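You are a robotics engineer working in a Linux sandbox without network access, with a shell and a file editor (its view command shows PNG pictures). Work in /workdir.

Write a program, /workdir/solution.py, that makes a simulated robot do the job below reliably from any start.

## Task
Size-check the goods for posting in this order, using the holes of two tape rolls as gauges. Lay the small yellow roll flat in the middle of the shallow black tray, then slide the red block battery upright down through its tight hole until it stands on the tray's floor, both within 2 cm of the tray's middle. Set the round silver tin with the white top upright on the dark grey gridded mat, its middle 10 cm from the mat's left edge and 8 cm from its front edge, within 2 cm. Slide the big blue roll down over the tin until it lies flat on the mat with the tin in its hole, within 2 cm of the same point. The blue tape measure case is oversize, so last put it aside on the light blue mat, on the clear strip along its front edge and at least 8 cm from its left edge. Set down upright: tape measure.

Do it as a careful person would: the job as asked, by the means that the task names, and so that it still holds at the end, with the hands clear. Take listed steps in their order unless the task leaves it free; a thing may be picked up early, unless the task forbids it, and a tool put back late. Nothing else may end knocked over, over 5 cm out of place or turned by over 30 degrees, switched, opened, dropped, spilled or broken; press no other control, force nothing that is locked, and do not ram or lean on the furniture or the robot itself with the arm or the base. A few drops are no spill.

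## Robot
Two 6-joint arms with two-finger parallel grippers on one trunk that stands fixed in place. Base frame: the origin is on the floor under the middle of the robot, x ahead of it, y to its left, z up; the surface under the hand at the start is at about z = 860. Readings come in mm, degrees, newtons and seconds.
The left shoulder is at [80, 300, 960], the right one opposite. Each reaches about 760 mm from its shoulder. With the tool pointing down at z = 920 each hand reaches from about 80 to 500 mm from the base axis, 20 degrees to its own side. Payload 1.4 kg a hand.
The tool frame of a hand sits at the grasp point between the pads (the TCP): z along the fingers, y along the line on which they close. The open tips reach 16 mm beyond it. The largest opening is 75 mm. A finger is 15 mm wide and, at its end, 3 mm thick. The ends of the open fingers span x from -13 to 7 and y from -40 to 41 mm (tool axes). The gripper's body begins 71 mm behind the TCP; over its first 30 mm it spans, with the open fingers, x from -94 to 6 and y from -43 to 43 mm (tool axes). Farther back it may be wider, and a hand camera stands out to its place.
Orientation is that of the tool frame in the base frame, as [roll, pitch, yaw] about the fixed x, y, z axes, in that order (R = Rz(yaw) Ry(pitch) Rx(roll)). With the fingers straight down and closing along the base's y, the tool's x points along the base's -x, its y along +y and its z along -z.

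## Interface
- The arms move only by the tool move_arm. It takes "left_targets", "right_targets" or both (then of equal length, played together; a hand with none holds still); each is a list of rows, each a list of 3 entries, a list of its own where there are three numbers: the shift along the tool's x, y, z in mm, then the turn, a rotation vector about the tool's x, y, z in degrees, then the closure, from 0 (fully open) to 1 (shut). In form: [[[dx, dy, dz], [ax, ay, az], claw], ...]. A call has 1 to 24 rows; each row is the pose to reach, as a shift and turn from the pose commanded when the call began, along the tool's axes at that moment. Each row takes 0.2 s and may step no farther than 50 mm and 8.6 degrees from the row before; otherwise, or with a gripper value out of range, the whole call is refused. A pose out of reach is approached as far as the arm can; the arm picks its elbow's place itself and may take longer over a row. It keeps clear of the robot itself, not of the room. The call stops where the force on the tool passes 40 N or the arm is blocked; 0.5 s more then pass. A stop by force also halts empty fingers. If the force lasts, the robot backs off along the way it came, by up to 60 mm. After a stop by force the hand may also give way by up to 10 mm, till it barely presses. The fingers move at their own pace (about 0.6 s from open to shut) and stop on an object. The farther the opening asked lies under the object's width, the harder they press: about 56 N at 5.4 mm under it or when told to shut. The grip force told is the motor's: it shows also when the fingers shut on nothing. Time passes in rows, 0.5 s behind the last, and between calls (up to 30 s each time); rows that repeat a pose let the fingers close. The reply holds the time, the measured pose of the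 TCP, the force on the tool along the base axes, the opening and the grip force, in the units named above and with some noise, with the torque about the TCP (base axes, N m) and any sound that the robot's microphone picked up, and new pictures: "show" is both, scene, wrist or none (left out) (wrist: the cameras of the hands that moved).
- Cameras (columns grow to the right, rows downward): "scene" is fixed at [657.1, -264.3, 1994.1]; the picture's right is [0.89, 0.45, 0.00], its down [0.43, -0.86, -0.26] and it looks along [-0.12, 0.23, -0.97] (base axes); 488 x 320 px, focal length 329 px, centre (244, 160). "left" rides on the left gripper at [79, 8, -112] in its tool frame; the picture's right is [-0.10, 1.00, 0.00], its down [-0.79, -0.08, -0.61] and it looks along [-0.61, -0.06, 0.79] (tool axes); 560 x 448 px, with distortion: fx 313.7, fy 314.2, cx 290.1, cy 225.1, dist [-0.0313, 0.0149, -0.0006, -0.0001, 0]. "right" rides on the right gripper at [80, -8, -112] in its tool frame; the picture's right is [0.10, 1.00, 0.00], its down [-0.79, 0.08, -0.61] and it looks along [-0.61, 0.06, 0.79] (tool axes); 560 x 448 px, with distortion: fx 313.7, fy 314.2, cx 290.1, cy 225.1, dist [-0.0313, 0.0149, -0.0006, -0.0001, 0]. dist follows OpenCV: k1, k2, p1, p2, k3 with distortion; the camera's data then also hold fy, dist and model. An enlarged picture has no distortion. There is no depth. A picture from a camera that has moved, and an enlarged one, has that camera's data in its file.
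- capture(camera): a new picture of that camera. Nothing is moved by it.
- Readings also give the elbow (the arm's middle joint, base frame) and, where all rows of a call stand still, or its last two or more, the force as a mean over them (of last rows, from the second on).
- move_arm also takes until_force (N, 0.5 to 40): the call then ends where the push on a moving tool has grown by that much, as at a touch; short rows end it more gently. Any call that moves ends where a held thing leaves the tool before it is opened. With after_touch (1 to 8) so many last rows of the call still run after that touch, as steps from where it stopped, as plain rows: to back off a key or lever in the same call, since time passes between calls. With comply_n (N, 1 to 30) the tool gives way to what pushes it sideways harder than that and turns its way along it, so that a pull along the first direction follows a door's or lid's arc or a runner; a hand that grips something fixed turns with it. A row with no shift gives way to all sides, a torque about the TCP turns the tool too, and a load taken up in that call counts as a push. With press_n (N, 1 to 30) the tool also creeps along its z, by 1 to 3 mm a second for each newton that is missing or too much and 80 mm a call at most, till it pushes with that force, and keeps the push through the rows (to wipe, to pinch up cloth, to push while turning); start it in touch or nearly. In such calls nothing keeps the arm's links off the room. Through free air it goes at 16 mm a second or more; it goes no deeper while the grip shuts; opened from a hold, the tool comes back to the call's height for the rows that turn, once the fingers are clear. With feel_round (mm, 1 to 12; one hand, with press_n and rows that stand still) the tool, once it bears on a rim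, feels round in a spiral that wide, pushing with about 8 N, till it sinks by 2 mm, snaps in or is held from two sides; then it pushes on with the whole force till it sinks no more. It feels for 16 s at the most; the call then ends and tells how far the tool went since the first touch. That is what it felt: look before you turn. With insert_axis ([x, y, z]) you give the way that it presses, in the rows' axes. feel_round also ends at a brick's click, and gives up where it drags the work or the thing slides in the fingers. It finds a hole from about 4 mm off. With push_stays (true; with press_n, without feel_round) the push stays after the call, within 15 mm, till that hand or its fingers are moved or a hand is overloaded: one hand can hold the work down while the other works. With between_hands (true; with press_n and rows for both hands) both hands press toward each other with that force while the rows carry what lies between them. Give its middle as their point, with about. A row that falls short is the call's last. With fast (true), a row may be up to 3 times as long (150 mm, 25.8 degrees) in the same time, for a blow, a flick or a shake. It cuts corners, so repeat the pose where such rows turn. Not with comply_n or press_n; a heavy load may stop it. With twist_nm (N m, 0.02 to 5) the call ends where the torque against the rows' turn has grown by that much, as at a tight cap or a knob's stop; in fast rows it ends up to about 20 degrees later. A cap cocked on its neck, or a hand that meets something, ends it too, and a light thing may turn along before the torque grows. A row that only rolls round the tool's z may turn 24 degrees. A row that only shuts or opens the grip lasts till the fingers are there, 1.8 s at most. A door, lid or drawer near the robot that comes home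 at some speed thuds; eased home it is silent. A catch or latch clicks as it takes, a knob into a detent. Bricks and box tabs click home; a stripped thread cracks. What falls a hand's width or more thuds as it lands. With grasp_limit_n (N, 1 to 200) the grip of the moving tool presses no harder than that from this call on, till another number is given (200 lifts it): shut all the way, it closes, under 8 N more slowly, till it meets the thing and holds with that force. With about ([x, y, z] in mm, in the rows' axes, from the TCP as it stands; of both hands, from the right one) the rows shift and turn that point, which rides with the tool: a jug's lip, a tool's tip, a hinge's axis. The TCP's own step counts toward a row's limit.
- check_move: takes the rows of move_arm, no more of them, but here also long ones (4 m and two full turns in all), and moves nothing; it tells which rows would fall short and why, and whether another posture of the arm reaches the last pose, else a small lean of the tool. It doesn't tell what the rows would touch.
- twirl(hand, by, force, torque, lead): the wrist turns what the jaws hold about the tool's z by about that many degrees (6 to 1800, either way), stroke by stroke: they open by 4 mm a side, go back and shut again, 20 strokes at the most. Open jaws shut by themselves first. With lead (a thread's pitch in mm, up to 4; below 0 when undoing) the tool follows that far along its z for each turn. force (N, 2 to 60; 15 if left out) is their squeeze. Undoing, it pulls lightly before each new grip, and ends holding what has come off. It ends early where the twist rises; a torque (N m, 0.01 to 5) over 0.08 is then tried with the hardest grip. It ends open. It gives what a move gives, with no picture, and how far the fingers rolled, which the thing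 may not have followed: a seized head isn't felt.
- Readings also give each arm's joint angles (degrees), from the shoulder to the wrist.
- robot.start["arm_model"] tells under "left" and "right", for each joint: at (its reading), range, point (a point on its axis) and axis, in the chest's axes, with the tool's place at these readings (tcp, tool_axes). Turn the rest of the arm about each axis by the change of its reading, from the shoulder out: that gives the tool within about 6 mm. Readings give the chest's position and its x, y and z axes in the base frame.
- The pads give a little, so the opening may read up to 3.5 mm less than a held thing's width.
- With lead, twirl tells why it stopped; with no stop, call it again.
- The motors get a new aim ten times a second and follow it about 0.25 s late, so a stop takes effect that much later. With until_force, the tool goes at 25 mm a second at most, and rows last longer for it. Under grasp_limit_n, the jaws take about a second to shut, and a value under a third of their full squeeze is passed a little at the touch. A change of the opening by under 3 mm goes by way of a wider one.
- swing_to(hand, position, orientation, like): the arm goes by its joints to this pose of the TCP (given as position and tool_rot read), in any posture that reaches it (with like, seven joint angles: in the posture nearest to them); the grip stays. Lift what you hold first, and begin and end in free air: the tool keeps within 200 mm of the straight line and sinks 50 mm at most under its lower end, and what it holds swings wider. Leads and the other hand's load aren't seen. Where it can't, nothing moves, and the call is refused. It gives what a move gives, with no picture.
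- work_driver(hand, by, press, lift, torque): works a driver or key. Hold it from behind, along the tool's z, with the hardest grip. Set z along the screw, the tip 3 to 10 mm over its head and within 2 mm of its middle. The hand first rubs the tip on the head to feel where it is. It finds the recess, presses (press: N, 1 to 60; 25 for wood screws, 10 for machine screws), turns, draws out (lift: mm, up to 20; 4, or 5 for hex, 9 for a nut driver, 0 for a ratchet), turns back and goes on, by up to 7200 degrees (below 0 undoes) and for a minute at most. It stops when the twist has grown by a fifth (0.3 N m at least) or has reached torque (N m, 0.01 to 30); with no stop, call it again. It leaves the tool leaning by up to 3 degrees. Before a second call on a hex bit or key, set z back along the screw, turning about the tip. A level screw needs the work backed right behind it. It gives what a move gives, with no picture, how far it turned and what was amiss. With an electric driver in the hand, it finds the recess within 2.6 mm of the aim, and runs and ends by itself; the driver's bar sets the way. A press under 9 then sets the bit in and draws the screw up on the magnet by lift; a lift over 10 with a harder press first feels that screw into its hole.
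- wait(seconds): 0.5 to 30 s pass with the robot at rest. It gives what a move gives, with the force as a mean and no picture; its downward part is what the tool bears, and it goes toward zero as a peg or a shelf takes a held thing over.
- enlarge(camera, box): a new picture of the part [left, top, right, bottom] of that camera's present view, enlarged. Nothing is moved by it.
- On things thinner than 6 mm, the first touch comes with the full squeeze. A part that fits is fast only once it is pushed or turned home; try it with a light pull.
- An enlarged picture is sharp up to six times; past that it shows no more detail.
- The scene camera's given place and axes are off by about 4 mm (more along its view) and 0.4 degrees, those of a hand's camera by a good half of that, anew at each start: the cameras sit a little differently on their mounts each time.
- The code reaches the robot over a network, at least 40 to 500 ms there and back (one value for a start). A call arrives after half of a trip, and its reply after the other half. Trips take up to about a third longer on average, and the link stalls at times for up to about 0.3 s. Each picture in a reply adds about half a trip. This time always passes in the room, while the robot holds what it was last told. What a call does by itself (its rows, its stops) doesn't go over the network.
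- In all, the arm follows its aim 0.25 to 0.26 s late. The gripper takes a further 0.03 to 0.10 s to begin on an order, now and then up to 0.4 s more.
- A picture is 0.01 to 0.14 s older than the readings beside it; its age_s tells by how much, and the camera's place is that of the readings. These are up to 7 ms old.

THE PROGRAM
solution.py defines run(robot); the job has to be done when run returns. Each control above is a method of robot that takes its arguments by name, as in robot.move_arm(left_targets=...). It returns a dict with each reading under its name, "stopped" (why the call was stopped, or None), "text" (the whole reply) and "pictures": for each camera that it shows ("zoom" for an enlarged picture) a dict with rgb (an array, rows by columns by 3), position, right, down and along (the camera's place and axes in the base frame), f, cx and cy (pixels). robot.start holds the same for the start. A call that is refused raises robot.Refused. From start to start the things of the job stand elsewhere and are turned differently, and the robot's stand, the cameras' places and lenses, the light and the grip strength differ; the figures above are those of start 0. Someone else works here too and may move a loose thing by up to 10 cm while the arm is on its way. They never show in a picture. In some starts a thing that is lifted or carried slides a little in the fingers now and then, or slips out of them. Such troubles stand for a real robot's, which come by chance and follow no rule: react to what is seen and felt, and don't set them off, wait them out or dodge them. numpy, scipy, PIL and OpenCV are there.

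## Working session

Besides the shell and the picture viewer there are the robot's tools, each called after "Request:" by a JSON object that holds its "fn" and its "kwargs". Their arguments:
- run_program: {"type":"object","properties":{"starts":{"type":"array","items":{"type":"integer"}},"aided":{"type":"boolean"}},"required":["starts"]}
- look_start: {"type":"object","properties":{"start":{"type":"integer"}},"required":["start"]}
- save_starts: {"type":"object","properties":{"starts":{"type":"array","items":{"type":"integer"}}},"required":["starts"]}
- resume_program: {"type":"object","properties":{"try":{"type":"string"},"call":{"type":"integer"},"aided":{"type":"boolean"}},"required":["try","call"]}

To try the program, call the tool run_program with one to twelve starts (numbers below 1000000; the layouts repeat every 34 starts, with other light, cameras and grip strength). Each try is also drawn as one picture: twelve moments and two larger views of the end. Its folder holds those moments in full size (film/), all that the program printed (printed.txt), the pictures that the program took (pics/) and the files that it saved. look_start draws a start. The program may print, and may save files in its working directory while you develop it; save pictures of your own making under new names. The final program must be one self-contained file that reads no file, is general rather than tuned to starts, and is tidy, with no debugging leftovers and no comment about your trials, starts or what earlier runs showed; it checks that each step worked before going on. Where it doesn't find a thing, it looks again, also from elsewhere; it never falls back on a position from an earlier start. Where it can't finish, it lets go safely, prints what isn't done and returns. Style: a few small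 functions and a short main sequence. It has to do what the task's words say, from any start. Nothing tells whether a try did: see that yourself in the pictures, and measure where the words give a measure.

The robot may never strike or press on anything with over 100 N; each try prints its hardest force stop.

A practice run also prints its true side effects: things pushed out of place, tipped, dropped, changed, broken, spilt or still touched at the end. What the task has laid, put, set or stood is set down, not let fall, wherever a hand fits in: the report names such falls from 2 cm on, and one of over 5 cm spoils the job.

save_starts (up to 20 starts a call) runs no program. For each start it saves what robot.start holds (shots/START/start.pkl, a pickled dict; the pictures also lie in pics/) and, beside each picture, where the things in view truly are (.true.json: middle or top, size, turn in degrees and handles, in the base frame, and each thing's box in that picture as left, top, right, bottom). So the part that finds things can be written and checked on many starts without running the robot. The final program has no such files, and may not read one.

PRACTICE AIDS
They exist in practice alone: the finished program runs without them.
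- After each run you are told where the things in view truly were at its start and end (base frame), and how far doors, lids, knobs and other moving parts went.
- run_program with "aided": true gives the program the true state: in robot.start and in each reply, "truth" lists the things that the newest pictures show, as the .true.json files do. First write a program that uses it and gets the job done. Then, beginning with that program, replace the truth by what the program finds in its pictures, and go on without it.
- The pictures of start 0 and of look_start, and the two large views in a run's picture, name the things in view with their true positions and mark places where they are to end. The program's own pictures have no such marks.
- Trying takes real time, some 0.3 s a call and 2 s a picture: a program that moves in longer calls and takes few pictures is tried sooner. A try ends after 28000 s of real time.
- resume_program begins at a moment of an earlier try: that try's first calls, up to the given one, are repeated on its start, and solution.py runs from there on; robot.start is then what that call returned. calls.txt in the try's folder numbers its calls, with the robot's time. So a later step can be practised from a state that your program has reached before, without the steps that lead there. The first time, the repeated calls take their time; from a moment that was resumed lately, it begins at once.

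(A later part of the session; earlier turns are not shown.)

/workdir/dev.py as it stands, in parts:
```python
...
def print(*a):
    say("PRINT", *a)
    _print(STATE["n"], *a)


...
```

Request:
{"fn": "run_program", "kwargs": {"starts": [28,29,30,31,32,33,102,103,104,105,106,107]}}

```text
start 28: the program ran to its end; ended at 328 s after 216 calls; force stops 0; side effects: none; picture: runs/027_start28/film.png
truly, at the start (base frame, mm): insulating tape middle [510.0, -221.0, 869.0], turned 174.0 degrees; antistatic tray top [480.0, -60.0, 863.0], turned -90.0 degrees; block battery middle [361.0, -285.0, 884.0], turned 136.0 degrees; alcohol pad tin middle [512.0, 299.0, 871.0], turned 48.0 degrees; gridded bench mat middle [794.0, 13.0, 861.0], turned -90.0 degrees; masking tape middle [482.0, 146.0, 872.0], turned 60.0 degrees; tape measure middle [460.0, -433.0, 893.0], turned 127.0 degrees; blue mat front top [627.0, -75.0, 864.0], turned -90.0 degrees; fine screwdriver middle [571.0, -426.0, 865.0], turned 92.0 degrees; fine screwdriver middle [588.0, -430.0, 865.0], turned 90.0 degrees; supply lead plug middle [638.0, 350.0, 863.0], turned -90.0 degrees; antistatic tray middle [480.0, -60.0, 871.0], turned -90.0 degrees; fine screwdriver middle [605.0, -434.0, 865.0], turned 88.0 degrees; solder reel middle [642.0, -455.0, 873.0], turned -90.0 degrees; green test board middle [685.0, -385.0, 865.0], turned -86.0 degrees; antistatic brush middle [590.0, 570.0, 868.0], turned 0.0 degrees
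truly, at the end (base frame, mm): insulating tape middle [478.0, -59.0, 873.0], turned 180.0 degrees; antistatic tray top [480.0, -60.0, 863.0], turned -90.0 degrees; block battery middle [477.0, -59.0, 888.0], turned 120.0 degrees; alcohol pad tin middle [649.0, 211.0, 873.0], turned 40.0 degrees; gridded bench mat middle [794.0, 13.0, 861.0], turned -90.0 degrees; masking tape middle [648.0, 208.0, 874.0], turned 67.0 degrees; tape measure middle [630.0, -170.0, 897.0], turned -109.0 degrees; blue mat front top [627.0, -75.0, 864.0], turned -90.0 degrees; cleaning cloth middle [418.0, 718.0, 861.0], its own corners [[332.0, 793.0, 861.0], [343.0, 636.0, 861.0], [500.0, 645.0, 861.0], [489.0, 802.0, 861.0]], 100% lying open
truly, parts that move: disc hub turns from 0 (shut) to 360 (open) degrees: -0 at the start, -0 to -0 on the way, 0 at the end; fan push switch slides from 0 (shut) to 3 (open) mm: -0 at the start, -0 to -0 on the way, -0 at the end; reset lever turns from 0 (shut) to 22 (open) degrees: -0 at the start, -0 to -0 on the way, -0 at the end; fan rotor turns from 0 (shut) to 360 (open) degrees: 0 at the start, 0 to 0 on the way, 0 at the end
all things are in place

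start 29: the program ran to its end; ended at 313 s after 229 calls; force stops 0; side effects: none; picture: runs/027_start29/film.png
truly, at the start (base frame, mm): insulating tape middle [480.0, -149.0, 869.0], turned -90.0 degrees; antistatic tray top [480.0, -10.0, 863.0], turned -90.0 degrees; block battery middle [545.0, -283.0, 884.0], turned -139.0 degrees; alcohol pad tin middle [484.0, 344.0, 871.0], turned -173.0 degrees; gridded bench mat middle [794.0, 63.0, 861.0], turned -90.0 degrees; masking tape middle [490.0, 172.0, 872.0], turned 81.0 degrees; tape measure middle [506.0, -414.0, 893.0], turned 95.0 degrees; blue mat front top [627.0, -25.0, 864.0], turned -90.0 degrees; fine screwdriver middle [571.0, -376.0, 865.0], turned 92.0 degrees; fine screwdriver middle [588.0, -380.0, 865.0], turned 90.0 degrees; fine screwdriver middle [605.0, -384.0, 865.0], turned 88.0 degrees; supply lead plug middle [638.0, 400.0, 863.0], turned -90.0 degrees; solder reel middle [642.0, -405.0, 873.0], turned -90.0 degrees; green test board middle [685.0, -335.0, 865.0], turned -86.0 degrees; antistatic tray middle [480.0, -10.0, 871.0], turned -90.0 degrees; reset lever middle [670.0, 129.0, 894.0], turned to -0.0 degrees (shut 0.0, open 22.0)
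truly, at the end (base frame, mm): insulating tape middle [481.0, -8.0, 873.0], turned -89.0 degrees; antistatic tray top [480.0, -10.0, 863.0], turned -90.0 degrees; block battery middle [483.0, -6.0, 888.0], turned -144.0 degrees; alcohol pad tin middle [648.0, 263.0, 873.0], turned 177.0 degrees; gridded bench mat middle [794.0, 63.0, 861.0], turned -90.0 degrees; masking tape middle [647.0, 268.0, 874.0], turned 109.0 degrees; tape measure middle [628.0, -127.0, 897.0], turned -113.0 degrees; blue mat front top [627.0, -25.0, 864.0], turned -90.0 degrees; cleaning cloth middle [418.0, 768.0, 861.0], its own corners [[332.0, 843.0, 861.0], [343.0, 686.0, 861.0], [500.0, 695.0, 861.0], [489.0, 852.0, 861.0]], 100% lying open
truly, parts that move: reset lever turns from 0 (shut) to 22 (open) degrees: -0 at the start, -0 to -0 on the way, -0 at the end; disc hub turns from 0 (shut) to 360 (open) degrees: -0 at the start, -0 to -0 on the way, 0 at the end; fan push switch slides from 0 (shut) to 3 (open) mm: -0 at the start, -0 to -0 on the way, -0 at the end; fan rotor turns from 0 (shut) to 360 (open) degrees: 0 at the start, 0 to 0 on the way, 0 at the end
all things are in place

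start 30: the program ran to its end; ended at 362 s after 191 calls; force stops 0; side effects: none; picture: runs/027_start30/film.png
truly, at the start (base frame, mm): insulating tape middle [508.0, -152.0, 869.0], turned -131.0 degrees; antistatic tray top [480.0, -10.0, 863.0], turned -90.0 degrees; block battery middle [388.0, -253.0, 884.0], turned 123.0 degrees; alcohol pad tin middle [461.0, 256.0, 871.0], turned 88.0 degrees; gridded bench mat middle [794.0, 63.0, 861.0], turned -90.0 degrees; masking tape middle [499.0, 147.0, 872.0], turned 98.0 degrees; tape measure middle [503.0, -333.0, 893.0], turned -59.0 degrees; blue mat front top [627.0, -25.0, 864.0], turned -90.0 degrees; supply lead plug middle [638.0, 400.0, 863.0], turned -90.0 degrees; fine screwdriver middle [571.0, -376.0, 865.0], turned 92.0 degrees; fine screwdriver middle [588.0, -380.0, 865.0], turned 90.0 degrees; fine screwdriver middle [605.0, -384.0, 865.0], turned 88.0 degrees; reset lever middle [670.0, 129.0, 894.0], turned to -0.0 degrees (shut 0.0, open 22.0); antistatic tray middle [480.0, -10.0, 871.0], turned -90.0 degrees; four-port controller board middle [676.0, 76.0, 882.0], turned -90.0 degrees; solder reel middle [642.0, -405.0, 873.0], turned -90.0 degrees
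truly, at the end (base frame, mm): insulating tape middle [482.0, -10.0, 873.0], turned -129.0 degrees; antistatic tray top [480.0, -10.0, 863.0], turned -90.0 degrees; block battery middle [482.0, -10.0, 888.0], turned 124.0 degrees; alcohol pad tin middle [644.0, 260.0, 873.0], turned 75.0 degrees; gridded bench mat middle [794.0, 63.0, 861.0], turned -90.0 degrees; masking tape middle [644.0, 265.0, 874.0], turned 117.0 degrees; tape measure middle [627.0, -111.0, 897.0], turned 66.0 degrees; blue mat front top [627.0, -25.0, 864.0], turned -90.0 degrees
truly, parts that move: reset lever turns from 0 (shut) to 22 (open) degrees: -0 at the start, -0 to -0 on the way, -0 at the end; disc hub turns from 0 (shut) to 360 (open) degrees: -0 at the start, -0 to -0 on the way, -0 at the end; fan rotor turns from 0 (shut) to 360 (open) degrees: 0 at the start, 0 to 0 on the way, 0 at the end; fan push switch slides from 0 (shut) to 3 (open) mm: -0 at the start, -0 to -0 on the way, -0 at the end
all things are in place

start 31: the program ran to its end; ended at 528 s after 262 calls; force stops 0; side effects: none; picture: runs/027_start31/film.png
truly, at the start (base frame, mm): insulating tape middle [485.0, -148.0, 869.0], turned 173.0 degrees; antistatic tray top [480.0, -10.0, 863.0], turned -90.0 degrees; block battery middle [480.0, -233.0, 884.0], turned 164.0 degrees; alcohol pad tin middle [490.0, 311.0, 871.0], turned 167.0 degrees; gridded bench mat middle [794.0, 63.0, 861.0], turned -90.0 degrees; masking tape middle [461.0, 182.0, 872.0], turned -170.0 degrees; tape measure middle [478.0, -308.0, 893.0], turned -163.0 degrees; blue mat front top [627.0, -25.0, 864.0], turned -90.0 degrees; supply lead plug middle [638.0, 400.0, 863.0], turned -90.0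 degrees; solder reel middle [642.0, -405.0, 873.0], turned -90.0 degrees; antistatic tray middle [480.0, -10.0, 871.0], turned -90.0 degrees; four-port controller board middle [676.0, 76.0, 882.0], turned -90.0 degrees; iron cord middle [697.0, -524.0, 867.0]; antistatic brush middle [590.0, 620.0, 868.0], turned 0.0 degrees; supply lead middle [716.0, 499.0, 863.0]; card loader board middle [690.0, -63.0, 882.0], turned -88.0 degrees
truly, at the end (base frame, mm): insulating tape middle [479.0, -9.0, 873.0], turned 157.0 degrees; antistatic tray top [480.0, -10.0, 863.0], turned -90.0 degrees; block battery middle [480.0, -8.0, 888.0], turned 124.0 degrees; alcohol pad tin middle [651.0, 264.0, 873.0], turned 163.0 degrees; gridded bench mat middle [794.0, 63.0, 861.0], turned -90.0 degrees; masking tape middle [648.0, 261.0, 874.0], turned -142.0 degrees; tape measure middle [634.0, -127.0, 897.0], turned -112.0 degrees; blue mat front top [627.0, -25.0, 864.0], turned -90.0 degrees; cleaning cloth middle [418.0, 768.0, 861.0], its own corners [[332.0, 843.0, 861.0], [343.0, 686.0, 861.0], [500.0, 695.0, 861.0], [489.0, 852.0, 861.0]], 100% lying open
truly, parts that move: disc hub turns from 0 (shut) to 360 (open) degrees: -0 at the start, -0 to -0 on the way, -0 at the end; lens sled slides from 0 (shut) to 11 (open) mm: 0 at the start, 0 to 0 on the way, 0 at the end; reset lever turns from 0 (shut) to 22 (open) degrees: -0 at the start, -0 to -0 on the way, -0 at the end; fan push switch slides from 0 (shut) to 3 (open) mm: -0 at the start, -0 to -0 on the way, -0 at the end; fan rotor turns from 0 (shut) to 360 (open) degrees: 0 at the start, 0 to 0 on the way, 0 at the end
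the left arm was stopped: stopped in row 1 (left hand): the held thing left the tool; the commanded pose is now the measured one
the left arm was stopped: stopped in row 2 (left hand): the held thing left the tool; the commanded pose is now the measured one
all things are in place

start 32: the program ran to its end; ended at 410 s after 214 calls; force stops 0; side effects: none; picture: runs/027_start32/film.png
truly, at the start (base frame, mm): insulating tape middle [523.0, -210.0, 869.0], turned -42.0 degrees; antistatic tray top [530.0, -60.0, 863.0], turned -90.0 degrees; block battery middle [532.0, -280.0, 884.0], turned -82.0 degrees; alcohol pad tin middle [512.0, 270.0, 871.0], turned -125.0 degrees; gridded bench mat middle [844.0, 13.0, 861.0], turned -90.0 degrees; masking tape middle [503.0, 116.0, 872.0], turned 60.0 degrees; tape measure middle [494.0, -445.0, 893.0], turned -160.0 degrees; blue mat front top [677.0, -75.0, 864.0], turned -90.0 degrees; fine screwdriver middle [621.0, -426.0, 865.0], turned 92.0 degrees; antistatic tray middle [530.0, -60.0, 871.0], turned -90.0 degrees; fine screwdriver middle [638.0, -430.0, 865.0], turned 90.0 degrees; supply lead plug middle [688.0, 350.0, 863.0], turned -90.0 degrees; fine screwdriver middle [655.0, -434.0, 865.0], turned 88.0 degrees; solder reel middle [692.0, -455.0, 873.0], turned -90.0 degrees; green test board middle [735.0, -385.0, 865.0], turned -86.0 degrees; antistatic brush middle [640.0, 570.0, 868.0], turned 0.0 degrees
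truly, at the end (base frame, mm): insulating tape middle [535.0, -56.0, 873.0], turned 35.0 degrees; antistatic tray top [530.0, -60.0, 863.0], turned -90.0 degrees; block battery middle [537.0, -55.0, 888.0], turned -63.0 degrees; alcohol pad tin middle [700.0, 210.0, 873.0], turned -144.0 degrees; gridded bench mat middle [844.0, 13.0, 861.0], turned -90.0 degrees; masking tape middle [700.0, 214.0, 874.0], turned 76.0 degrees; tape measure middle [685.0, -174.0, 898.0], turned -129.0 degrees; blue mat front top [677.0, -75.0, 864.0], turned -90.0 degrees
truly, parts that move: disc hub turns from 0 (shut) to 360 (open) degrees: -0 at the start, -0 to -0 on the way, 0 at the end; reset lever turns from 0 (shut) to 22 (open) degrees: -0 at the start, -0 to -0 on the way, -0 at the end; fan push switch slides from 0 (shut) to 3 (open) mm: -0 at the start, -0 to -0 on the way, -0 at the end; fan rotor turns from 0 (shut) to 360 (open) degrees: 0 at the start, 0 to 0 on the way, 0 at the end
all things are in place

start 33: the program ran to its end; ended at 347 s after 199 calls; force stops 0; side effects: none; picture: runs/027_start33/film.png
truly, at the start (base frame, mm): insulating tape middle [513.0, -191.0, 869.0], turned 66.0 degrees; antistatic tray top [480.0, -60.0, 863.0], turned -90.0 degrees; block battery middle [470.0, -347.0, 884.0], turned 11.0 degrees; alcohol pad tin middle [491.0, 243.0, 871.0], turned -26.0 degrees; gridded bench mat middle [794.0, 13.0, 861.0], turned -90.0 degrees; masking tape middle [486.0, 98.0, 872.0], turned 80.0 degrees; tape measure middle [493.0, -398.0, 893.0], turned -169.0 degrees; blue mat front top [627.0, -75.0, 864.0], turned -90.0 degrees; fine screwdriver middle [571.0, -426.0, 865.0], turned 92.0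 degrees; fine screwdriver middle [588.0, -430.0, 865.0], turned 90.0 degrees; antistatic tray middle [480.0, -60.0, 871.0], turned -90.0 degrees; fine screwdriver middle [605.0, -434.0, 865.0], turned 88.0 degrees; green test board middle [685.0, -385.0, 865.0], turned -86.0 degrees; solder reel middle [642.0, -455.0, 873.0], turned -90.0 degrees; antistatic brush middle [590.0, 570.0, 868.0], turned 0.0 degrees; card loader board middle [690.0, -113.0, 882.0], turned -88.0 degrees
truly, at the end (base frame, mm): insulating tape middle [479.0, -55.0, 873.0], turned 37.0 degrees; antistatic tray top [480.0, -60.0, 863.0], turned -90.0 degrees; block battery middle [480.0, -54.0, 888.0], turned 120.0 degrees; alcohol pad tin middle [649.0, 212.0, 873.0], turned -27.0 degrees; gridded bench mat middle [794.0, 13.0, 861.0], turned -90.0 degrees; masking tape middle [648.0, 217.0, 874.0], turned 96.0 degrees; tape measure middle [630.0, -179.0, 897.0], turned -115.0 degrees; blue mat front top [627.0, -75.0, 864.0], turned -90.0 degrees; cleaning cloth middle [418.0, 718.0, 861.0], its own corners [[332.0, 793.0, 861.0], [343.0, 636.0, 861.0], [500.0, 645.0, 861.0], [489.0, 802.0, 861.0]], 100% lying open
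truly, parts that move: disc hub turns from 0 (shut) to 360 (open) degrees: -0 at the start, -0 to -0 on the way, -0 at the end; fan rotor turns from 0 (shut) to 360 (open) degrees: 0 at the start, 0 to 0 on the way, 0 at the end; reset lever turns from 0 (shut) to 22 (open) degrees: -0 at the start, -0 to -0 on the way, -0 at the end; fan push switch slides from 0 (shut) to 3 (open) mm: -0 at the start, -0 to -0 on the way, -0 at the end
all things are in place

start 102: the program ran to its end; ended at 325 s after 204 calls; force stops 0; side effects: none; picture: runs/027_start102/film.png
truly, at the start (base frame, mm): insulating tape middle [563.0, -150.0, 869.0], turned -162.0 degrees; antistatic tray top [530.0, -10.0, 863.0], turned -90.0 degrees; block battery middle [458.0, -341.0, 884.0], turned 90.0 degrees; alcohol pad tin middle [548.0, 353.0, 871.0], turned 97.0 degrees; gridded bench mat middle [844.0, 63.0, 861.0], turned -90.0 degrees; masking tape middle [532.0, 167.0, 872.0], turned 135.0 degrees; tape measure middle [546.0, -395.0, 893.0], turned -71.0 degrees; blue mat front top [677.0, -25.0, 864.0], turned -90.0 degrees; fine screwdriver middle [621.0, -376.0, 865.0], turned 92.0 degrees; fine screwdriver middle [638.0, -380.0, 865.0], turned 90.0 degrees; fine screwdriver middle [655.0, -384.0, 865.0], turned 88.0 degrees; antistatic tray middle [530.0, -10.0, 871.0], turned -90.0 degrees; solder reel middle [692.0, -405.0, 873.0], turned -90.0 degrees; green test board middle [735.0, -335.0, 865.0], turned -86.0 degrees; four-port controller board middle [726.0, 76.0, 882.0], turned -90.0 degrees; antistatic brush middle [640.0, 620.0, 868.0], turned 0.0 degrees
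truly, at the end (base frame, mm): insulating tape middle [531.0, -9.0, 873.0], turned -162.0 degrees; antistatic tray top [530.0, -10.0, 863.0], turned -90.0 degrees; block battery middle [533.0, -8.0, 888.0], turned 122.0 degrees; alcohol pad tin middle [699.0, 260.0, 873.0], turned 87.0 degrees; gridded bench mat middle [844.0, 63.0, 861.0], turned -90.0 degrees; masking tape middle [697.0, 264.0, 874.0], turned 146.0 degrees; tape measure middle [679.0, -123.0, 897.0], turned 50.0 degrees; blue mat front top [677.0, -25.0, 864.0], turned -90.0 degrees; cleaning cloth middle [468.0, 768.0, 861.0], its own corners [[382.0, 843.0, 861.0], [393.0, 686.0, 861.0], [550.0, 695.0, 861.0], [539.0, 852.0, 861.0]], 100% lying open
truly, parts that move: disc hub turns from 0 (shut) to 360 (open) degrees: -0 at the start, -0 to -0 on the way, -0 at the end; reset lever turns from 0 (shut) to 22 (open) degrees: -0 at the start, -0 to -0 on the way, -0 at the end; fan push switch slides from 0 (shut) to 3 (open) mm: -0 at the start, -0 to -0 on the way, -0 at the end; fan rotor turns from 0 (shut) to 360 (open) degrees: 0 at the start, 0 to 0 on the way, 0 at the end
all things are in place

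start 103: the program ran to its end; ended at 354 s after 205 calls; force stops 0; side effects: none; picture: runs/027_start103/film.png
truly, at the start (base frame, mm): insulating tape middle [485.0, -176.0, 869.0], turned 5.0 degrees; antistatic tray top [480.0, -10.0, 863.0], turned -90.0 degrees; block battery middle [550.0, -227.0, 884.0], turned 6.0 degrees; alcohol pad tin middle [526.0, 312.0, 871.0], turned -110.0 degrees; gridded bench mat middle [794.0, 63.0, 861.0], turned -90.0 degrees; masking tape middle [476.0, 164.0, 872.0], turned -74.0 degrees; tape measure middle [448.0, -351.0, 893.0], turned 115.0 degrees; blue mat front top [627.0, -25.0, 864.0], turned -90.0 degrees; fine screwdriver middle [571.0, -376.0, 865.0], turned 92.0 degrees; fine screwdriver middle [588.0, -380.0, 865.0], turned 90.0 degrees; fine screwdriver middle [605.0, -384.0, 865.0], turned 88.0 degrees; antistatic tray middle [480.0, -10.0, 871.0], turned -90.0 degrees; four-port controller board middle [676.0, 76.0, 882.0], turned -90.0 degrees; solder reel middle [642.0, -405.0, 873.0], turned -90.0 degrees; antistatic brush middle [590.0, 620.0, 868.0], turned 0.0 degrees; supply lead middle [716.0, 499.0, 863.0]
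truly, at the end (base frame, mm): insulating tape middle [478.0, -11.0, 873.0], turned 7.0 degrees; antistatic tray top [480.0, -10.0, 863.0], turned -90.0 degrees; block battery middle [480.0, -10.0, 888.0], turned 34.0 degrees; alcohol pad tin middle [651.0, 263.0, 873.0], turned -115.0 degrees; gridded bench mat middle [794.0, 63.0, 861.0], turned -90.0 degrees; masking tape middle [650.0, 258.0, 874.0], turned -71.0 degrees; tape measure middle [627.0, -128.0, 897.0], turned -114.0 degrees; blue mat front top [627.0, -25.0, 864.0], turned -90.0 degrees; cleaning cloth middle [418.0, 768.0, 861.0], its own corners [[332.0, 843.0, 861.0], [343.0, 686.0, 861.0], [500.0, 695.0, 861.0], [489.0, 852.0, 861.0]], 100% lying open
truly, parts that move: disc hub turns from 0 (shut) to 360 (open) degrees: -0 at the start, -0 to -0 on the way, 0 at the end; fan push switch slides from 0 (shut) to 3 (open) mm: -0 at the start, -0 to -0 on the way, -0 at the end; fan rotor turns from 0 (shut) to 360 (open) degrees: 0 at the start, 0 to 0 on the way, 0 at the end; reset lever turns from 0 (shut) to 22 (open) degrees: -0 at the start, -0 to -0 on the way, -0 at the end
all things are in place

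start 104: the program ran to its end; ended at 343 s after 214 calls; force stops 0; side effects: none; picture: runs/027_start104/film.png
truly, at the start (base frame, mm): insulating tape middle [550.0, -167.0, 869.0], turned 46.0 degrees; antistatic tray top [530.0, -10.0, 863.0], turned -90.0 degrees; block battery middle [582.0, -271.0, 884.0], turned 106.0 degrees; alcohol pad tin middle [568.0, 324.0, 871.0], turned -25.0 degrees; gridded bench mat middle [844.0, 63.0, 861.0], turned -90.0 degrees; masking tape middle [518.0, 195.0, 872.0], turned -68.0 degrees; tape measure middle [526.0, -355.0, 893.0], turned 126.0 degrees; blue mat front top [677.0, -25.0, 864.0], turned -90.0 degrees; fine screwdriver middle [621.0, -376.0, 865.0], turned 92.0 degrees; fine screwdriver middle [638.0, -380.0, 865.0], turned 90.0 degrees; fine screwdriver middle [655.0, -384.0, 865.0], turned 88.0 degrees; antistatic tray middle [530.0, -10.0, 871.0], turned -90.0 degrees; solder reel middle [692.0, -405.0, 873.0], turned -90.0 degrees; green test board middle [735.0, -335.0, 865.0], turned -86.0 degrees; four-port controller board middle [726.0, 76.0, 882.0], turned -90.0 degrees; antistatic brush middle [640.0, 620.0, 868.0], turned 0.0 degrees
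truly, at the end (base frame, mm): insulating tape middle [536.0, -6.0, 873.0], turned 47.0 degrees; antistatic tray top [530.0, -10.0, 863.0], turned -90.0 degrees; block battery middle [537.0, -6.0, 888.0], turned 122.0 degrees; alcohol pad tin middle [703.0, 260.0, 873.0], turned -46.0 degrees; gridded bench mat middle [844.0, 63.0, 861.0], turned -90.0 degrees; masking tape middle [704.0, 253.0, 874.0], turned -71.0 degrees; tape measure middle [685.0, -121.0, 898.0], turned -128.0 degrees; blue mat front top [677.0, -25.0, 864.0], turned -90.0 degrees
truly, parts that move: disc hub turns from 0 (shut) to 360 (open) degrees: -0 at the start, -0 to -0 on the way, -0 at the end; reset lever turns from 0 (shut) to 22 (open) degrees: -0 at the start, -0 to -0 on the way, -0 at the end; fan push switch slides from 0 (shut) to 3 (open) mm: -0 at the start, -0 to -0 on the way, -0 at the end; fan rotor turns from 0 (shut) to 360 (open) degrees: 0 at the start, 0 to 0 on the way, 0 at the end
all things are in place

start 105: the program ran to its end; ended at 400 s after 228 calls; force stops 0; side effects: none; picture: runs/027_start105/film.png
truly, at the start (base frame, mm): insulating tape middle [477.0, -185.0, 869.0], turned 169.0 degrees; antistatic tray top [480.0, -60.0, 863.0], turned -90.0 degrees; block battery middle [547.0, -257.0, 884.0], turned -108.0 degrees; alcohol pad tin middle [512.0, 290.0, 871.0], turned 0.0 degrees; gridded bench mat middle [794.0, 13.0, 861.0], turned -90.0 degrees; masking tape middle [473.0, 139.0, 872.0], turned 4.0 degrees; tape measure middle [485.0, -457.0, 893.0], turned 47.0 degrees; blue mat front top [627.0, -75.0, 864.0], turned -90.0 degrees; fine screwdriver middle [571.0, -426.0, 865.0], turned 92.0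 degrees; fine screwdriver middle [588.0, -430.0, 865.0], turned 90.0 degrees; supply lead plug middle [638.0, 350.0, 863.0], turned -90.0 degrees; antistatic tray middle [480.0, -60.0, 871.0], turned -90.0 degrees; fine screwdriver middle [605.0, -434.0, 865.0], turned 88.0 degrees; solder reel middle [642.0, -455.0, 873.0], turned -90.0 degrees; green test board middle [685.0, -385.0, 865.0], turned -86.0 degrees; antistatic brush middle [590.0, 570.0, 868.0], turned 0.0 degrees
truly, at the end (base frame, mm): insulating tape middle [478.0, -60.0, 873.0], turned 123.0 degrees; antistatic tray top [480.0, -60.0, 863.0], turned -90.0 degrees; block battery middle [479.0, -58.0, 888.0], turned -61.0 degrees; alcohol pad tin middle [647.0, 213.0, 873.0], turned -6.0 degrees; gridded bench mat middle [794.0, 13.0, 861.0], turned -90.0 degrees; masking tape middle [644.0, 209.0, 874.0], turned 19.0 degrees; tape measure middle [632.0, -176.0, 897.0], turned 62.0 degrees; blue mat front top [627.0, -75.0, 864.0], turned -90.0 degrees; cleaning cloth middle [418.0, 718.0, 861.0], its own corners [[332.0, 793.0, 861.0], [343.0, 636.0, 861.0], [500.0, 645.0, 861.0], [489.0, 802.0, 861.0]], 100% lying open
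truly, parts that move: disc hub turns from 0 (shut) to 360 (open) degrees: -0 at the start, -0 to -0 on the way, 0 at the end; fan push switch slides from 0 (shut) to 3 (open) mm: -0 at the start, -0 to -0 on the way, -0 at the end; fan rotor turns from 0 (shut) to 360 (open) degrees: 0 at the start, 0 to 0 on the way, 0 at the end; reset lever turns from 0 (shut) to 22 (open) degrees: -0 at the start, -0 to -0 on the way, -0 at the end
all things are in place

start 106: the program ran to its end; ended at 440 s after 233 calls; force stops 0; side effects: none; picture: runs/027_start106/film.png
truly, at the start (base frame, mm): insulating tape middle [485.0, -222.0, 869.0], turned -106.0 degrees; antistatic tray top [480.0, -60.0, 863.0], turned -90.0 degrees; block battery middle [551.0, -206.0, 884.0], turned 16.0 degrees; alcohol pad tin middle [480.0, 287.0, 871.0], turned -70.0 degrees; gridded bench mat middle [794.0, 13.0, 861.0], turned -90.0 degrees; masking tape middle [478.0, 139.0, 872.0], turned 97.0 degrees; tape measure middle [455.0, -442.0, 893.0], turned -70.0 degrees; blue mat front top [627.0, -75.0, 864.0], turned -90.0 degrees; fine screwdriver middle [571.0, -426.0, 865.0], turned 92.0 degrees; fine screwdriver middle [588.0, -430.0, 865.0], turned 90.0 degrees; supply lead plug middle [638.0, 350.0, 863.0], turned -90.0 degrees; antistatic tray middle [480.0, -60.0, 871.0], turned -90.0 degrees; fine screwdriver middle [605.0, -434.0, 865.0], turned 88.0 degrees; green test board middle [685.0, -385.0, 865.0], turned -86.0 degrees; solder reel middle [642.0, -455.0, 873.0], turned -90.0 degrees; card loader board middle [690.0, -113.0, 882.0], turned -88.0 degrees
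truly, at the end (base frame, mm): insulating tape middle [479.0, -59.0, 873.0], turned -101.0 degrees; antistatic tray top [480.0, -60.0, 863.0], turned -90.0 degrees; block battery middle [481.0, -59.0, 888.0], turned 29.0 degrees; alcohol pad tin middle [650.0, 213.0, 873.0], turned -77.0 degrees; gridded bench mat middle [794.0, 13.0, 861.0], turned -90.0 degrees; masking tape middle [653.0, 215.0, 874.0], turned 91.0 degrees; tape measure middle [628.0, -150.0, 897.0], turned 71.0 degrees; blue mat front top [627.0, -75.0, 864.0], turned -90.0 degrees
truly, parts that move: disc hub turns from 0 (shut) to 360 (open) degrees: -0 at the start, -0 to -0 on the way, 0 at the end; reset lever turns from 0 (shut) to 22 (open) degrees: -0 at the start, -0 to -0 on the way, -0 at the end; fan push switch slides from 0 (shut) to 3 (open) mm: -0 at the start, -0 to -0 on the way, -0 at the end; fan rotor turns from 0 (shut) to 360 (open) degrees: 0 at the start, 0 to 0 on the way, 0 at the end
the blue roll does not seem to be where it was
all things are in place

start 107: the program ran to its end; ended at 390 s after 262 calls; force stops 0; side effects: none; picture: runs/027_start107/film.png
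truly, at the start (base frame, mm): insulating tape middle [532.0, -158.0, 869.0], turned -97.0 degrees; antistatic tray top [480.0, -10.0, 863.0], turned -90.0 degrees; block battery middle [442.0, -141.0, 884.0], turned -67.0 degrees; alcohol pad tin middle [483.0, 346.0, 871.0], turned -163.0 degrees; gridded bench mat middle [794.0, 63.0, 861.0], turned -90.0 degrees; masking tape middle [505.0, 195.0, 872.0], turned -6.0 degrees; tape measure middle [494.0, -372.0, 893.0], turned 113.0 degrees; blue mat front top [627.0, -25.0, 864.0], turned -90.0 degrees; fine screwdriver middle [571.0, -376.0, 865.0], turned 92.0 degrees; fine screwdriver middle [588.0, -380.0, 865.0], turned 90.0 degrees; fine screwdriver middle [605.0, -384.0, 865.0], turned 88.0 degrees; solder reel middle [642.0, -405.0, 873.0], turned -90.0 degrees; green test board middle [685.0, -335.0, 865.0], turned -86.0 degrees; antistatic tray middle [480.0, -10.0, 871.0], turned -90.0 degrees; reset lever middle [670.0, 129.0, 894.0], turned to -0.0 degrees (shut 0.0, open 22.0); four-port controller board middle [676.0, 76.0, 882.0], turned -90.0 degrees
truly, at the end (base frame, mm): insulating tape middle [484.0, -9.0, 873.0], turned -94.0 degrees; antistatic tray top [480.0, -10.0, 863.0], turned -90.0 degrees; block battery middle [484.0, -8.0, 888.0], turned 34.0 degrees; alcohol pad tin middle [652.0, 262.0, 873.0], turned 108.0 degrees; gridded bench mat middle [794.0, 63.0, 861.0], turned -90.0 degrees; masking tape middle [651.0, 267.0, 874.0], turned 17.0 degrees; tape measure middle [631.0, -120.0, 897.0], turned -109.0 degrees; blue mat front top [627.0, -25.0, 864.0], turned -90.0 degrees; cleaning cloth middle [418.0, 768.0, 861.0], its own corners [[332.0, 843.0, 861.0], [343.0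, 686.0, 861.0], [500.0, 695.0, 861.0], [489.0, 852.0, 861.0]], 100% lying open
truly, parts that move: reset lever turns from 0 (shut) to 22 (open) degrees: -0 at the start, -0 to -0 on the way, -0 at the end; disc hub turns from 0 (shut) to 360 (open) degrees: -0 at the start, -0 to -0 on the way, -0 at the end; fan push switch slides from 0 (shut) to 3 (open) mm: -0 at the start, -0 to -0 on the way, -0 at the end; fan rotor turns from 0 (shut) to 360 (open) degrees: 0 at the start, 0 to 0 on the way, 0 at the end
the tin does not seem to be where it was
the left arm was stopped: stopped in row 22 (left hand): the held thing left the tool; the commanded pose is now the measured one
all things are in place
```

```bash
cd /workdir && md5sum solution.py && ls runs/027_start31 runs/027_start31/film && cat > fin.py <<'P'
import numpy as np
# start: yellow, tray, battery, tin, mat, blue, case, strip  (end truth from the run's reply)
D={28:[(478,-59),(480,-60),(477,-59),(649,211),(794,13),(648,208),(630,-170),(627,-75)],
29:[(481,-8),(480,-10),(483,-6),(648,263),(794,63),(647,268),(628,-127),(627,-25)],
30:[(482,-10),(480,-10),(482,-10),(644,260),(794,63),(644,265),(627,-111),(627,-25)],
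31:[(479,-9),(480,-10),(480,-8),(651,264),(794,63),(648,261),(634,-127),(627,-25)],
32:[(535,-56),(530,-60),(537,-55),(700,210),(844,13),(700,214),(685,-174),(677,-75)],
33:[(479,-55),(480,-60),(480,-54),(649,212),(794,13),(648,217),(630,-179),(627,-75)],
102:[(531,-9),(530,-10),(533,-8),(699,260),(844,63),(697,264),(679,-123),(677,-25)],
103:[(478,-11),(480,-10),(480,-10),(651,263),(794,63),(650,258),(627,-128),(627,-25)],
104:[(536,-6),(530,-10),(537,-6),(703,260),(844,63),(704,253),(685,-121),(677,-25)],
105:[(478,-60),(480,-60),(479,-58),(647,213),(794,13),(644,209),(632,-176),(627,-75)],
106:[(479,-59),(480,-60),(481,-59),(650,213),(794,13),(653,215),(628,-150),(627,-75)],
107:[(484,-9),(480,-10),(484,-8),(652,262),(794,63),(651,267),(631,-120),(627,-25)]}
for s,v in D.items():
    y,t,b,tin,m,bl,c,st=map(np.array,v); p=m+[-145,200]; n=np.linalg.norm
    print(s,"yellow %.1f battery %.1f tin %.1f blue %.1f case"%(n(y-t),n(b-t),n(tin-p),n(bl-p)),c-st)
P
python3 fin.py; for s in 31 106 107; do echo == $s; cat runs/027_start$s/printed.txt; done; grep -n -i "left the tool\|stopped" runs/027_start31/calls.txt runs/027_start107/calls.txt | head
```

```text
368d21e05346fcc476c116d79598ef31  solution.py
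runs/027_start31:
calls.txt
film
film.png
pics
printed.txt
solution.py

runs/027_start31/film:
00_0s.png
01_19s.png
02_58s.png
03_79s.png
04_103s.png
05_155s.png
06_196s.png
07_271s.png
08_330s.png
09_394s.png
10_507s.png
11_528s.png
28 yellow 2.2 battery 3.2 tin 2.0 blue 5.1 case [  3 -95]
29 yellow 2.2 battery 5.0 tin 1.0 blue 5.4 case [   1 -102]
30 yellow 2.0 battery 2.0 tin 5.8 blue 5.4 case [  0 -86]
31 yellow 1.4 battery 2.0 tin 2.2 blue 2.2 case [   7 -102]
32 yellow 6.4 battery 8.6 tin 3.2 blue 1.4 case [  8 -99]
33 yellow 5.1 battery 6.0 tin 1.0 blue 4.1 case [   3 -104]
102 yellow 1.4 battery 3.6 tin 3.0 blue 2.2 case [  2 -98]
103 yellow 2.2 battery 0.0 tin 2.0 blue 5.1 case [   0 -103]
104 yellow 7.2 battery 8.1 tin 5.0 blue 11.2 case [  8 -96]
105 yellow 2.0 battery 2.2 tin 2.0 blue 6.4 case [   5 -101]
106 yellow 1.4 battery 1.4 tin 1.0 blue 4.5 case [  1 -75]
107 yellow 4.1 battery 4.5 tin 3.2 blue 4.5 case [  4 -95]
== 31
the left arm was stopped: stopped in row 1 (left hand): the held thing left the tool; the commanded pose is now the measured one
the left arm was stopped: stopped in row 2 (left hand): the held thing left the tool; the commanded pose is now the measured one
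all things are in place
== 106
the blue roll does not seem to be where it was
all things are in place
== 107
the tin does not seem to be where it was
the left arm was stopped: stopped in row 22 (left hand): the held thing left the tool; the commanded pose is now the measured one
all things are in place
```

View /workdir/runs/027_start31/film.png

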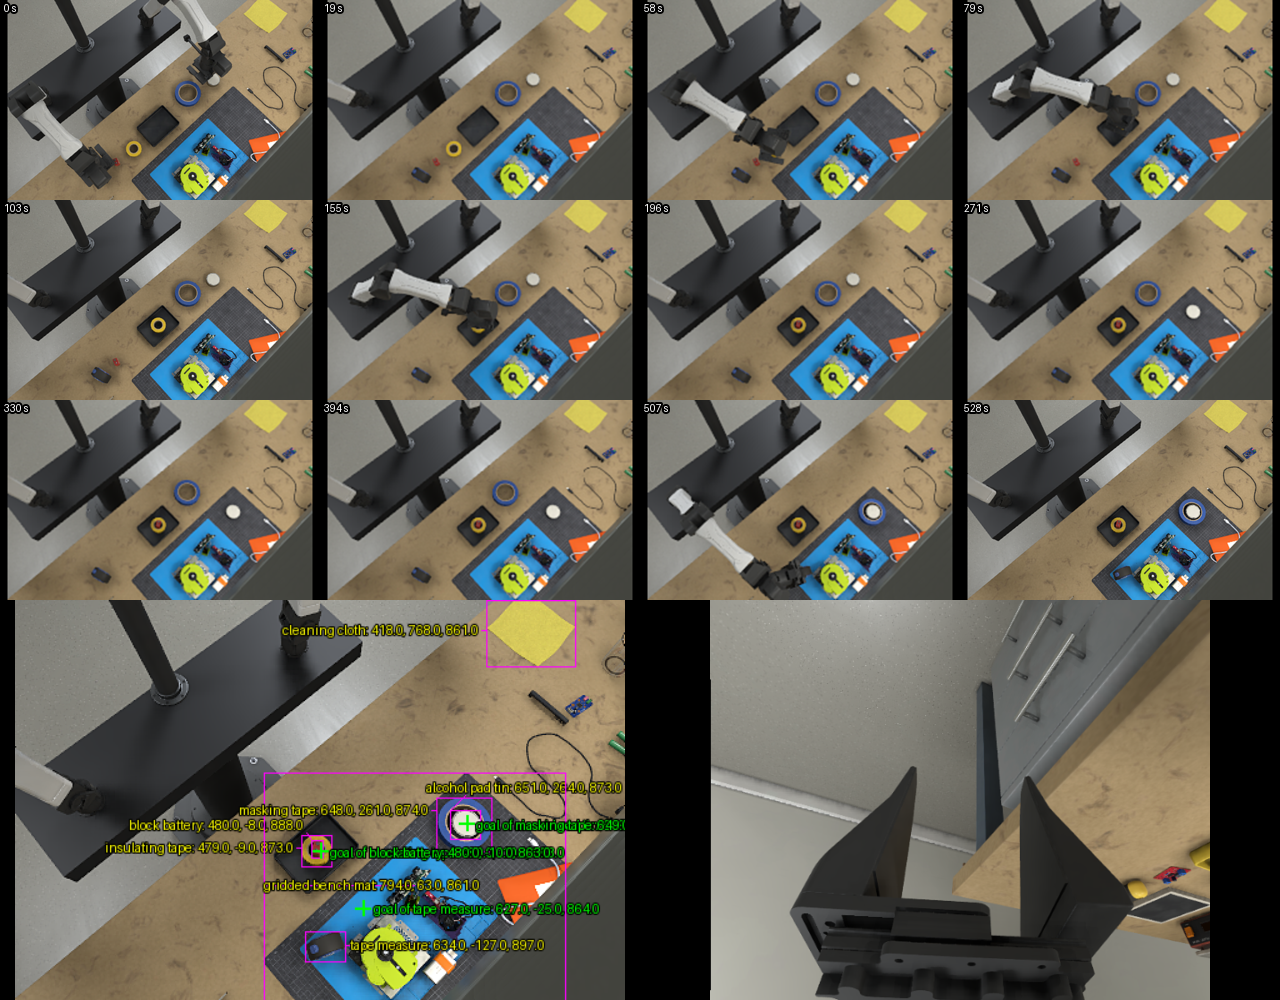

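View /workdir/runs/027_start107/film.png

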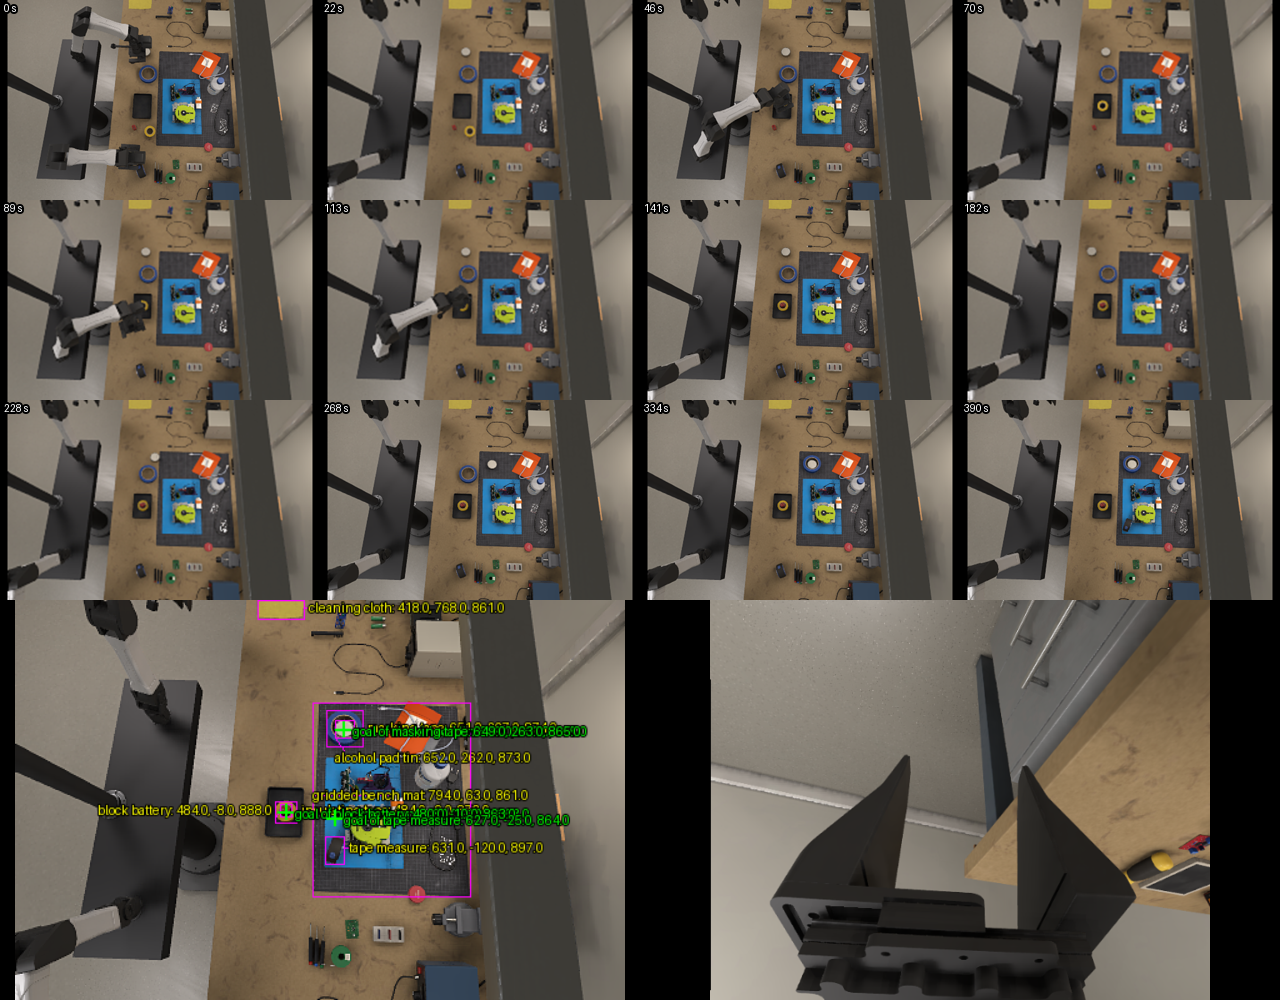

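```bash
cd /workdir && sed -n 1,3p runs/027_start31/calls.txt | cut -c1-250; echo; awk '{print substr($0,1,170)}' runs/027_start31/calls.txt | sed -n 118,185p; echo; awk '{print substr($0,1,170)}' runs/027_start107/calls.txt | sed -n 95,160p; grep -c . runs/027_start*/printed.txt
```

```text
1 2.0 s move_arm
2 6.7 s move_arm
3 8.8 s move_arm

118 229.8 s move_arm
119 230.9 s move_arm
120 232.6 s move_arm
121 234.5 s move_arm
122 236.8 s move_arm
123 240.3 s move_arm
124 244.8 s move_arm
125 245.2 s capture
126 246.2 s enlarge
127 246.7 s enlarge
128 247.3 s enlarge
129 247.8 s enlarge
130 248.5 s enlarge
131 249.2 s enlarge
132 249.9 s enlarge
133 250.5 s enlarge
134 251.1 s enlarge
135 271.3 s move_arm
136 277.0 s move_arm
137 278.3 s move_arm
138 281.1 s move_arm
139 282.3 s move_arm
140 285.2 s move_arm
141 287.2 s move_arm
142 288.6 s move_arm
143 291.4 s move_arm
144 292.7 s move_arm
145 294.4 s move_arm
146 296.5 s move_arm
147 299.3 s move_arm
148 303.9 s move_arm
149 304.4 s capture
150 305.3 s enlarge
151 305.9 s enlarge
152 306.6 s enlarge
153 307.2 s enlarge
154 307.9 s enlarge
155 308.5 s enlarge
156 309.1 s enlarge
157 309.7 s enlarge
158 310.4 s enlarge
159 330.3 s move_arm
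160 336.2 s move_arm
161 337.5 s move_arm
162 340.2 s move_arm
163 341.5 s move_arm
164 343.5 s move_arm
165 344.8 s move_arm
166 346.0 s move_arm
167 347.1 s move_arm
168 348.9 s move_arm
169 350.2 s move_arm
170 353.0 s move_arm
171 354.1 s move_arm
172 355.7 s move_arm
173 356.9 s move_arm
174 358.6 s move_arm
175 360.7 s move_arm
176 363.6 s move_arm
177 368.1 s move_arm
178 368.5 s capture
179 369.4 s enlarge
180 370.0 s enlarge
181 370.6 s enlarge
182 371.3 s enlarge
183 371.9 s enlarge
184 372.5 s enlarge
185 373.2 s enlarge

95 128.8 s move_arm
96 130.0 s move_arm
97 131.6 s move_arm
98 133.5 s move_arm
99 137.0 s move_arm
100 141.2 s move_arm
101 141.2 s capture
102 141.6 s enlarge
103 141.7 s enlarge
104 141.8 s enlarge
105 141.9 s enlarge
106 142.0 s enlarge
107 142.1 s enlarge
108 142.2 s enlarge
109 142.3 s enlarge
110 153.2 s move_arm
111 157.6 s move_arm
112 158.6 s move_arm
113 160.8 s move_arm
114 162.2 s move_arm
115 164.1 s move_arm
116 166.0 s move_arm
117 170.2 s move_arm
118 170.3 s capture
119 170.7 s enlarge
120 170.8 s enlarge
121 170.9 s enlarge
122 171.0 s enlarge
123 171.1 s enlarge
124 171.2 s enlarge
125 171.3 s enlarge
126 171.4 s enlarge
127 182.3 s move_arm
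128 186.1 s move_arm
129 187.1 s move_arm
130 189.4 s move_arm
131 190.4 s move_arm
132 192.1 s move_arm
133 193.1 s move_arm
134 194.5 s move_arm
135 196.1 s move_arm
136 197.0 s move_arm
137 199.3 s move_arm
138 204.5 s move_arm
139 205.8 s move_arm
140 207.6 s move_arm
141 210.2 s move_arm
142 214.4 s move_arm
143 214.5 s capture
144 214.9 s enlarge
145 215.0 s enlarge
146 215.1 s enlarge
147 215.2 s enlarge
148 215.3 s enlarge
149 215.4 s enlarge
150 215.5 s enlarge
151 215.6 s enlarge
152 228.1 s move_arm
153 233.2 s move_arm
154 234.1 s move_arm
155 236.3 s move_arm
156 237.1 s move_arm
157 238.1 s move_arm
158 239.8 s move_arm
159 241.1 s move_arm
160 242.7 s move_arm
runs/027_start102/printed.txt:1
runs/027_start103/printed.txt:1
runs/027_start104/printed.txt:1
runs/027_start105/printed.txt:1
runs/027_start106/printed.txt:2
runs/027_start107/printed.txt:3
runs/027_start28/printed.txt:1
runs/027_start29/printed.txt:1
runs/027_start30/printed.txt:1
runs/027_start31/printed.txt:3
runs/027_start32/printed.txt:1
runs/027_start33/printed.txt:1
```

View /workdir/runs/027_start106/film.png

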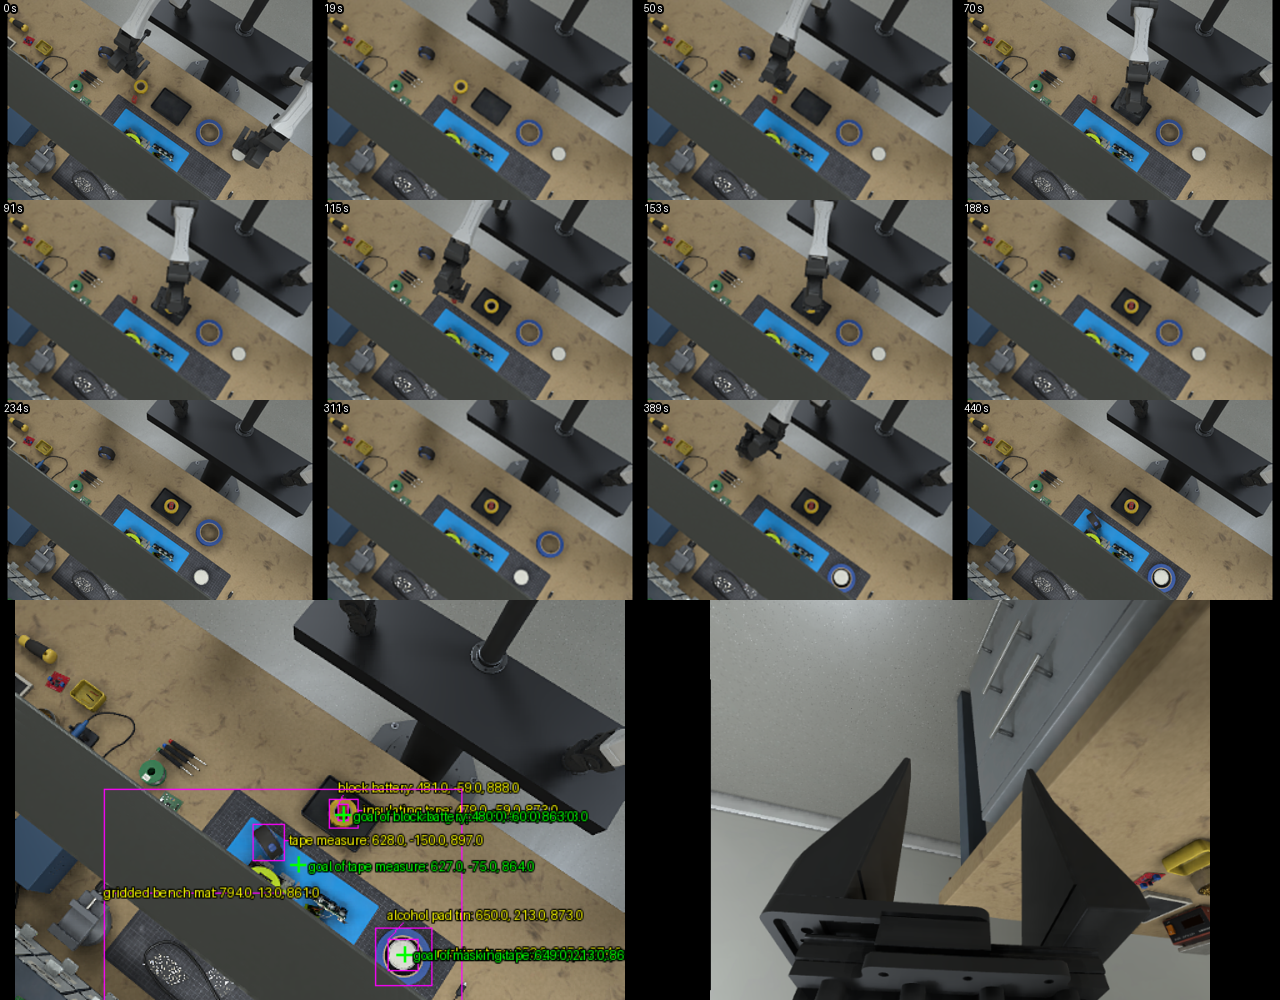

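Request:
{"fn": "run_program", "kwargs": {"starts": [10,13]}}

```text
start 10: the simulator could not run this start; take another

start 13: the simulator could not run this start; take another
```

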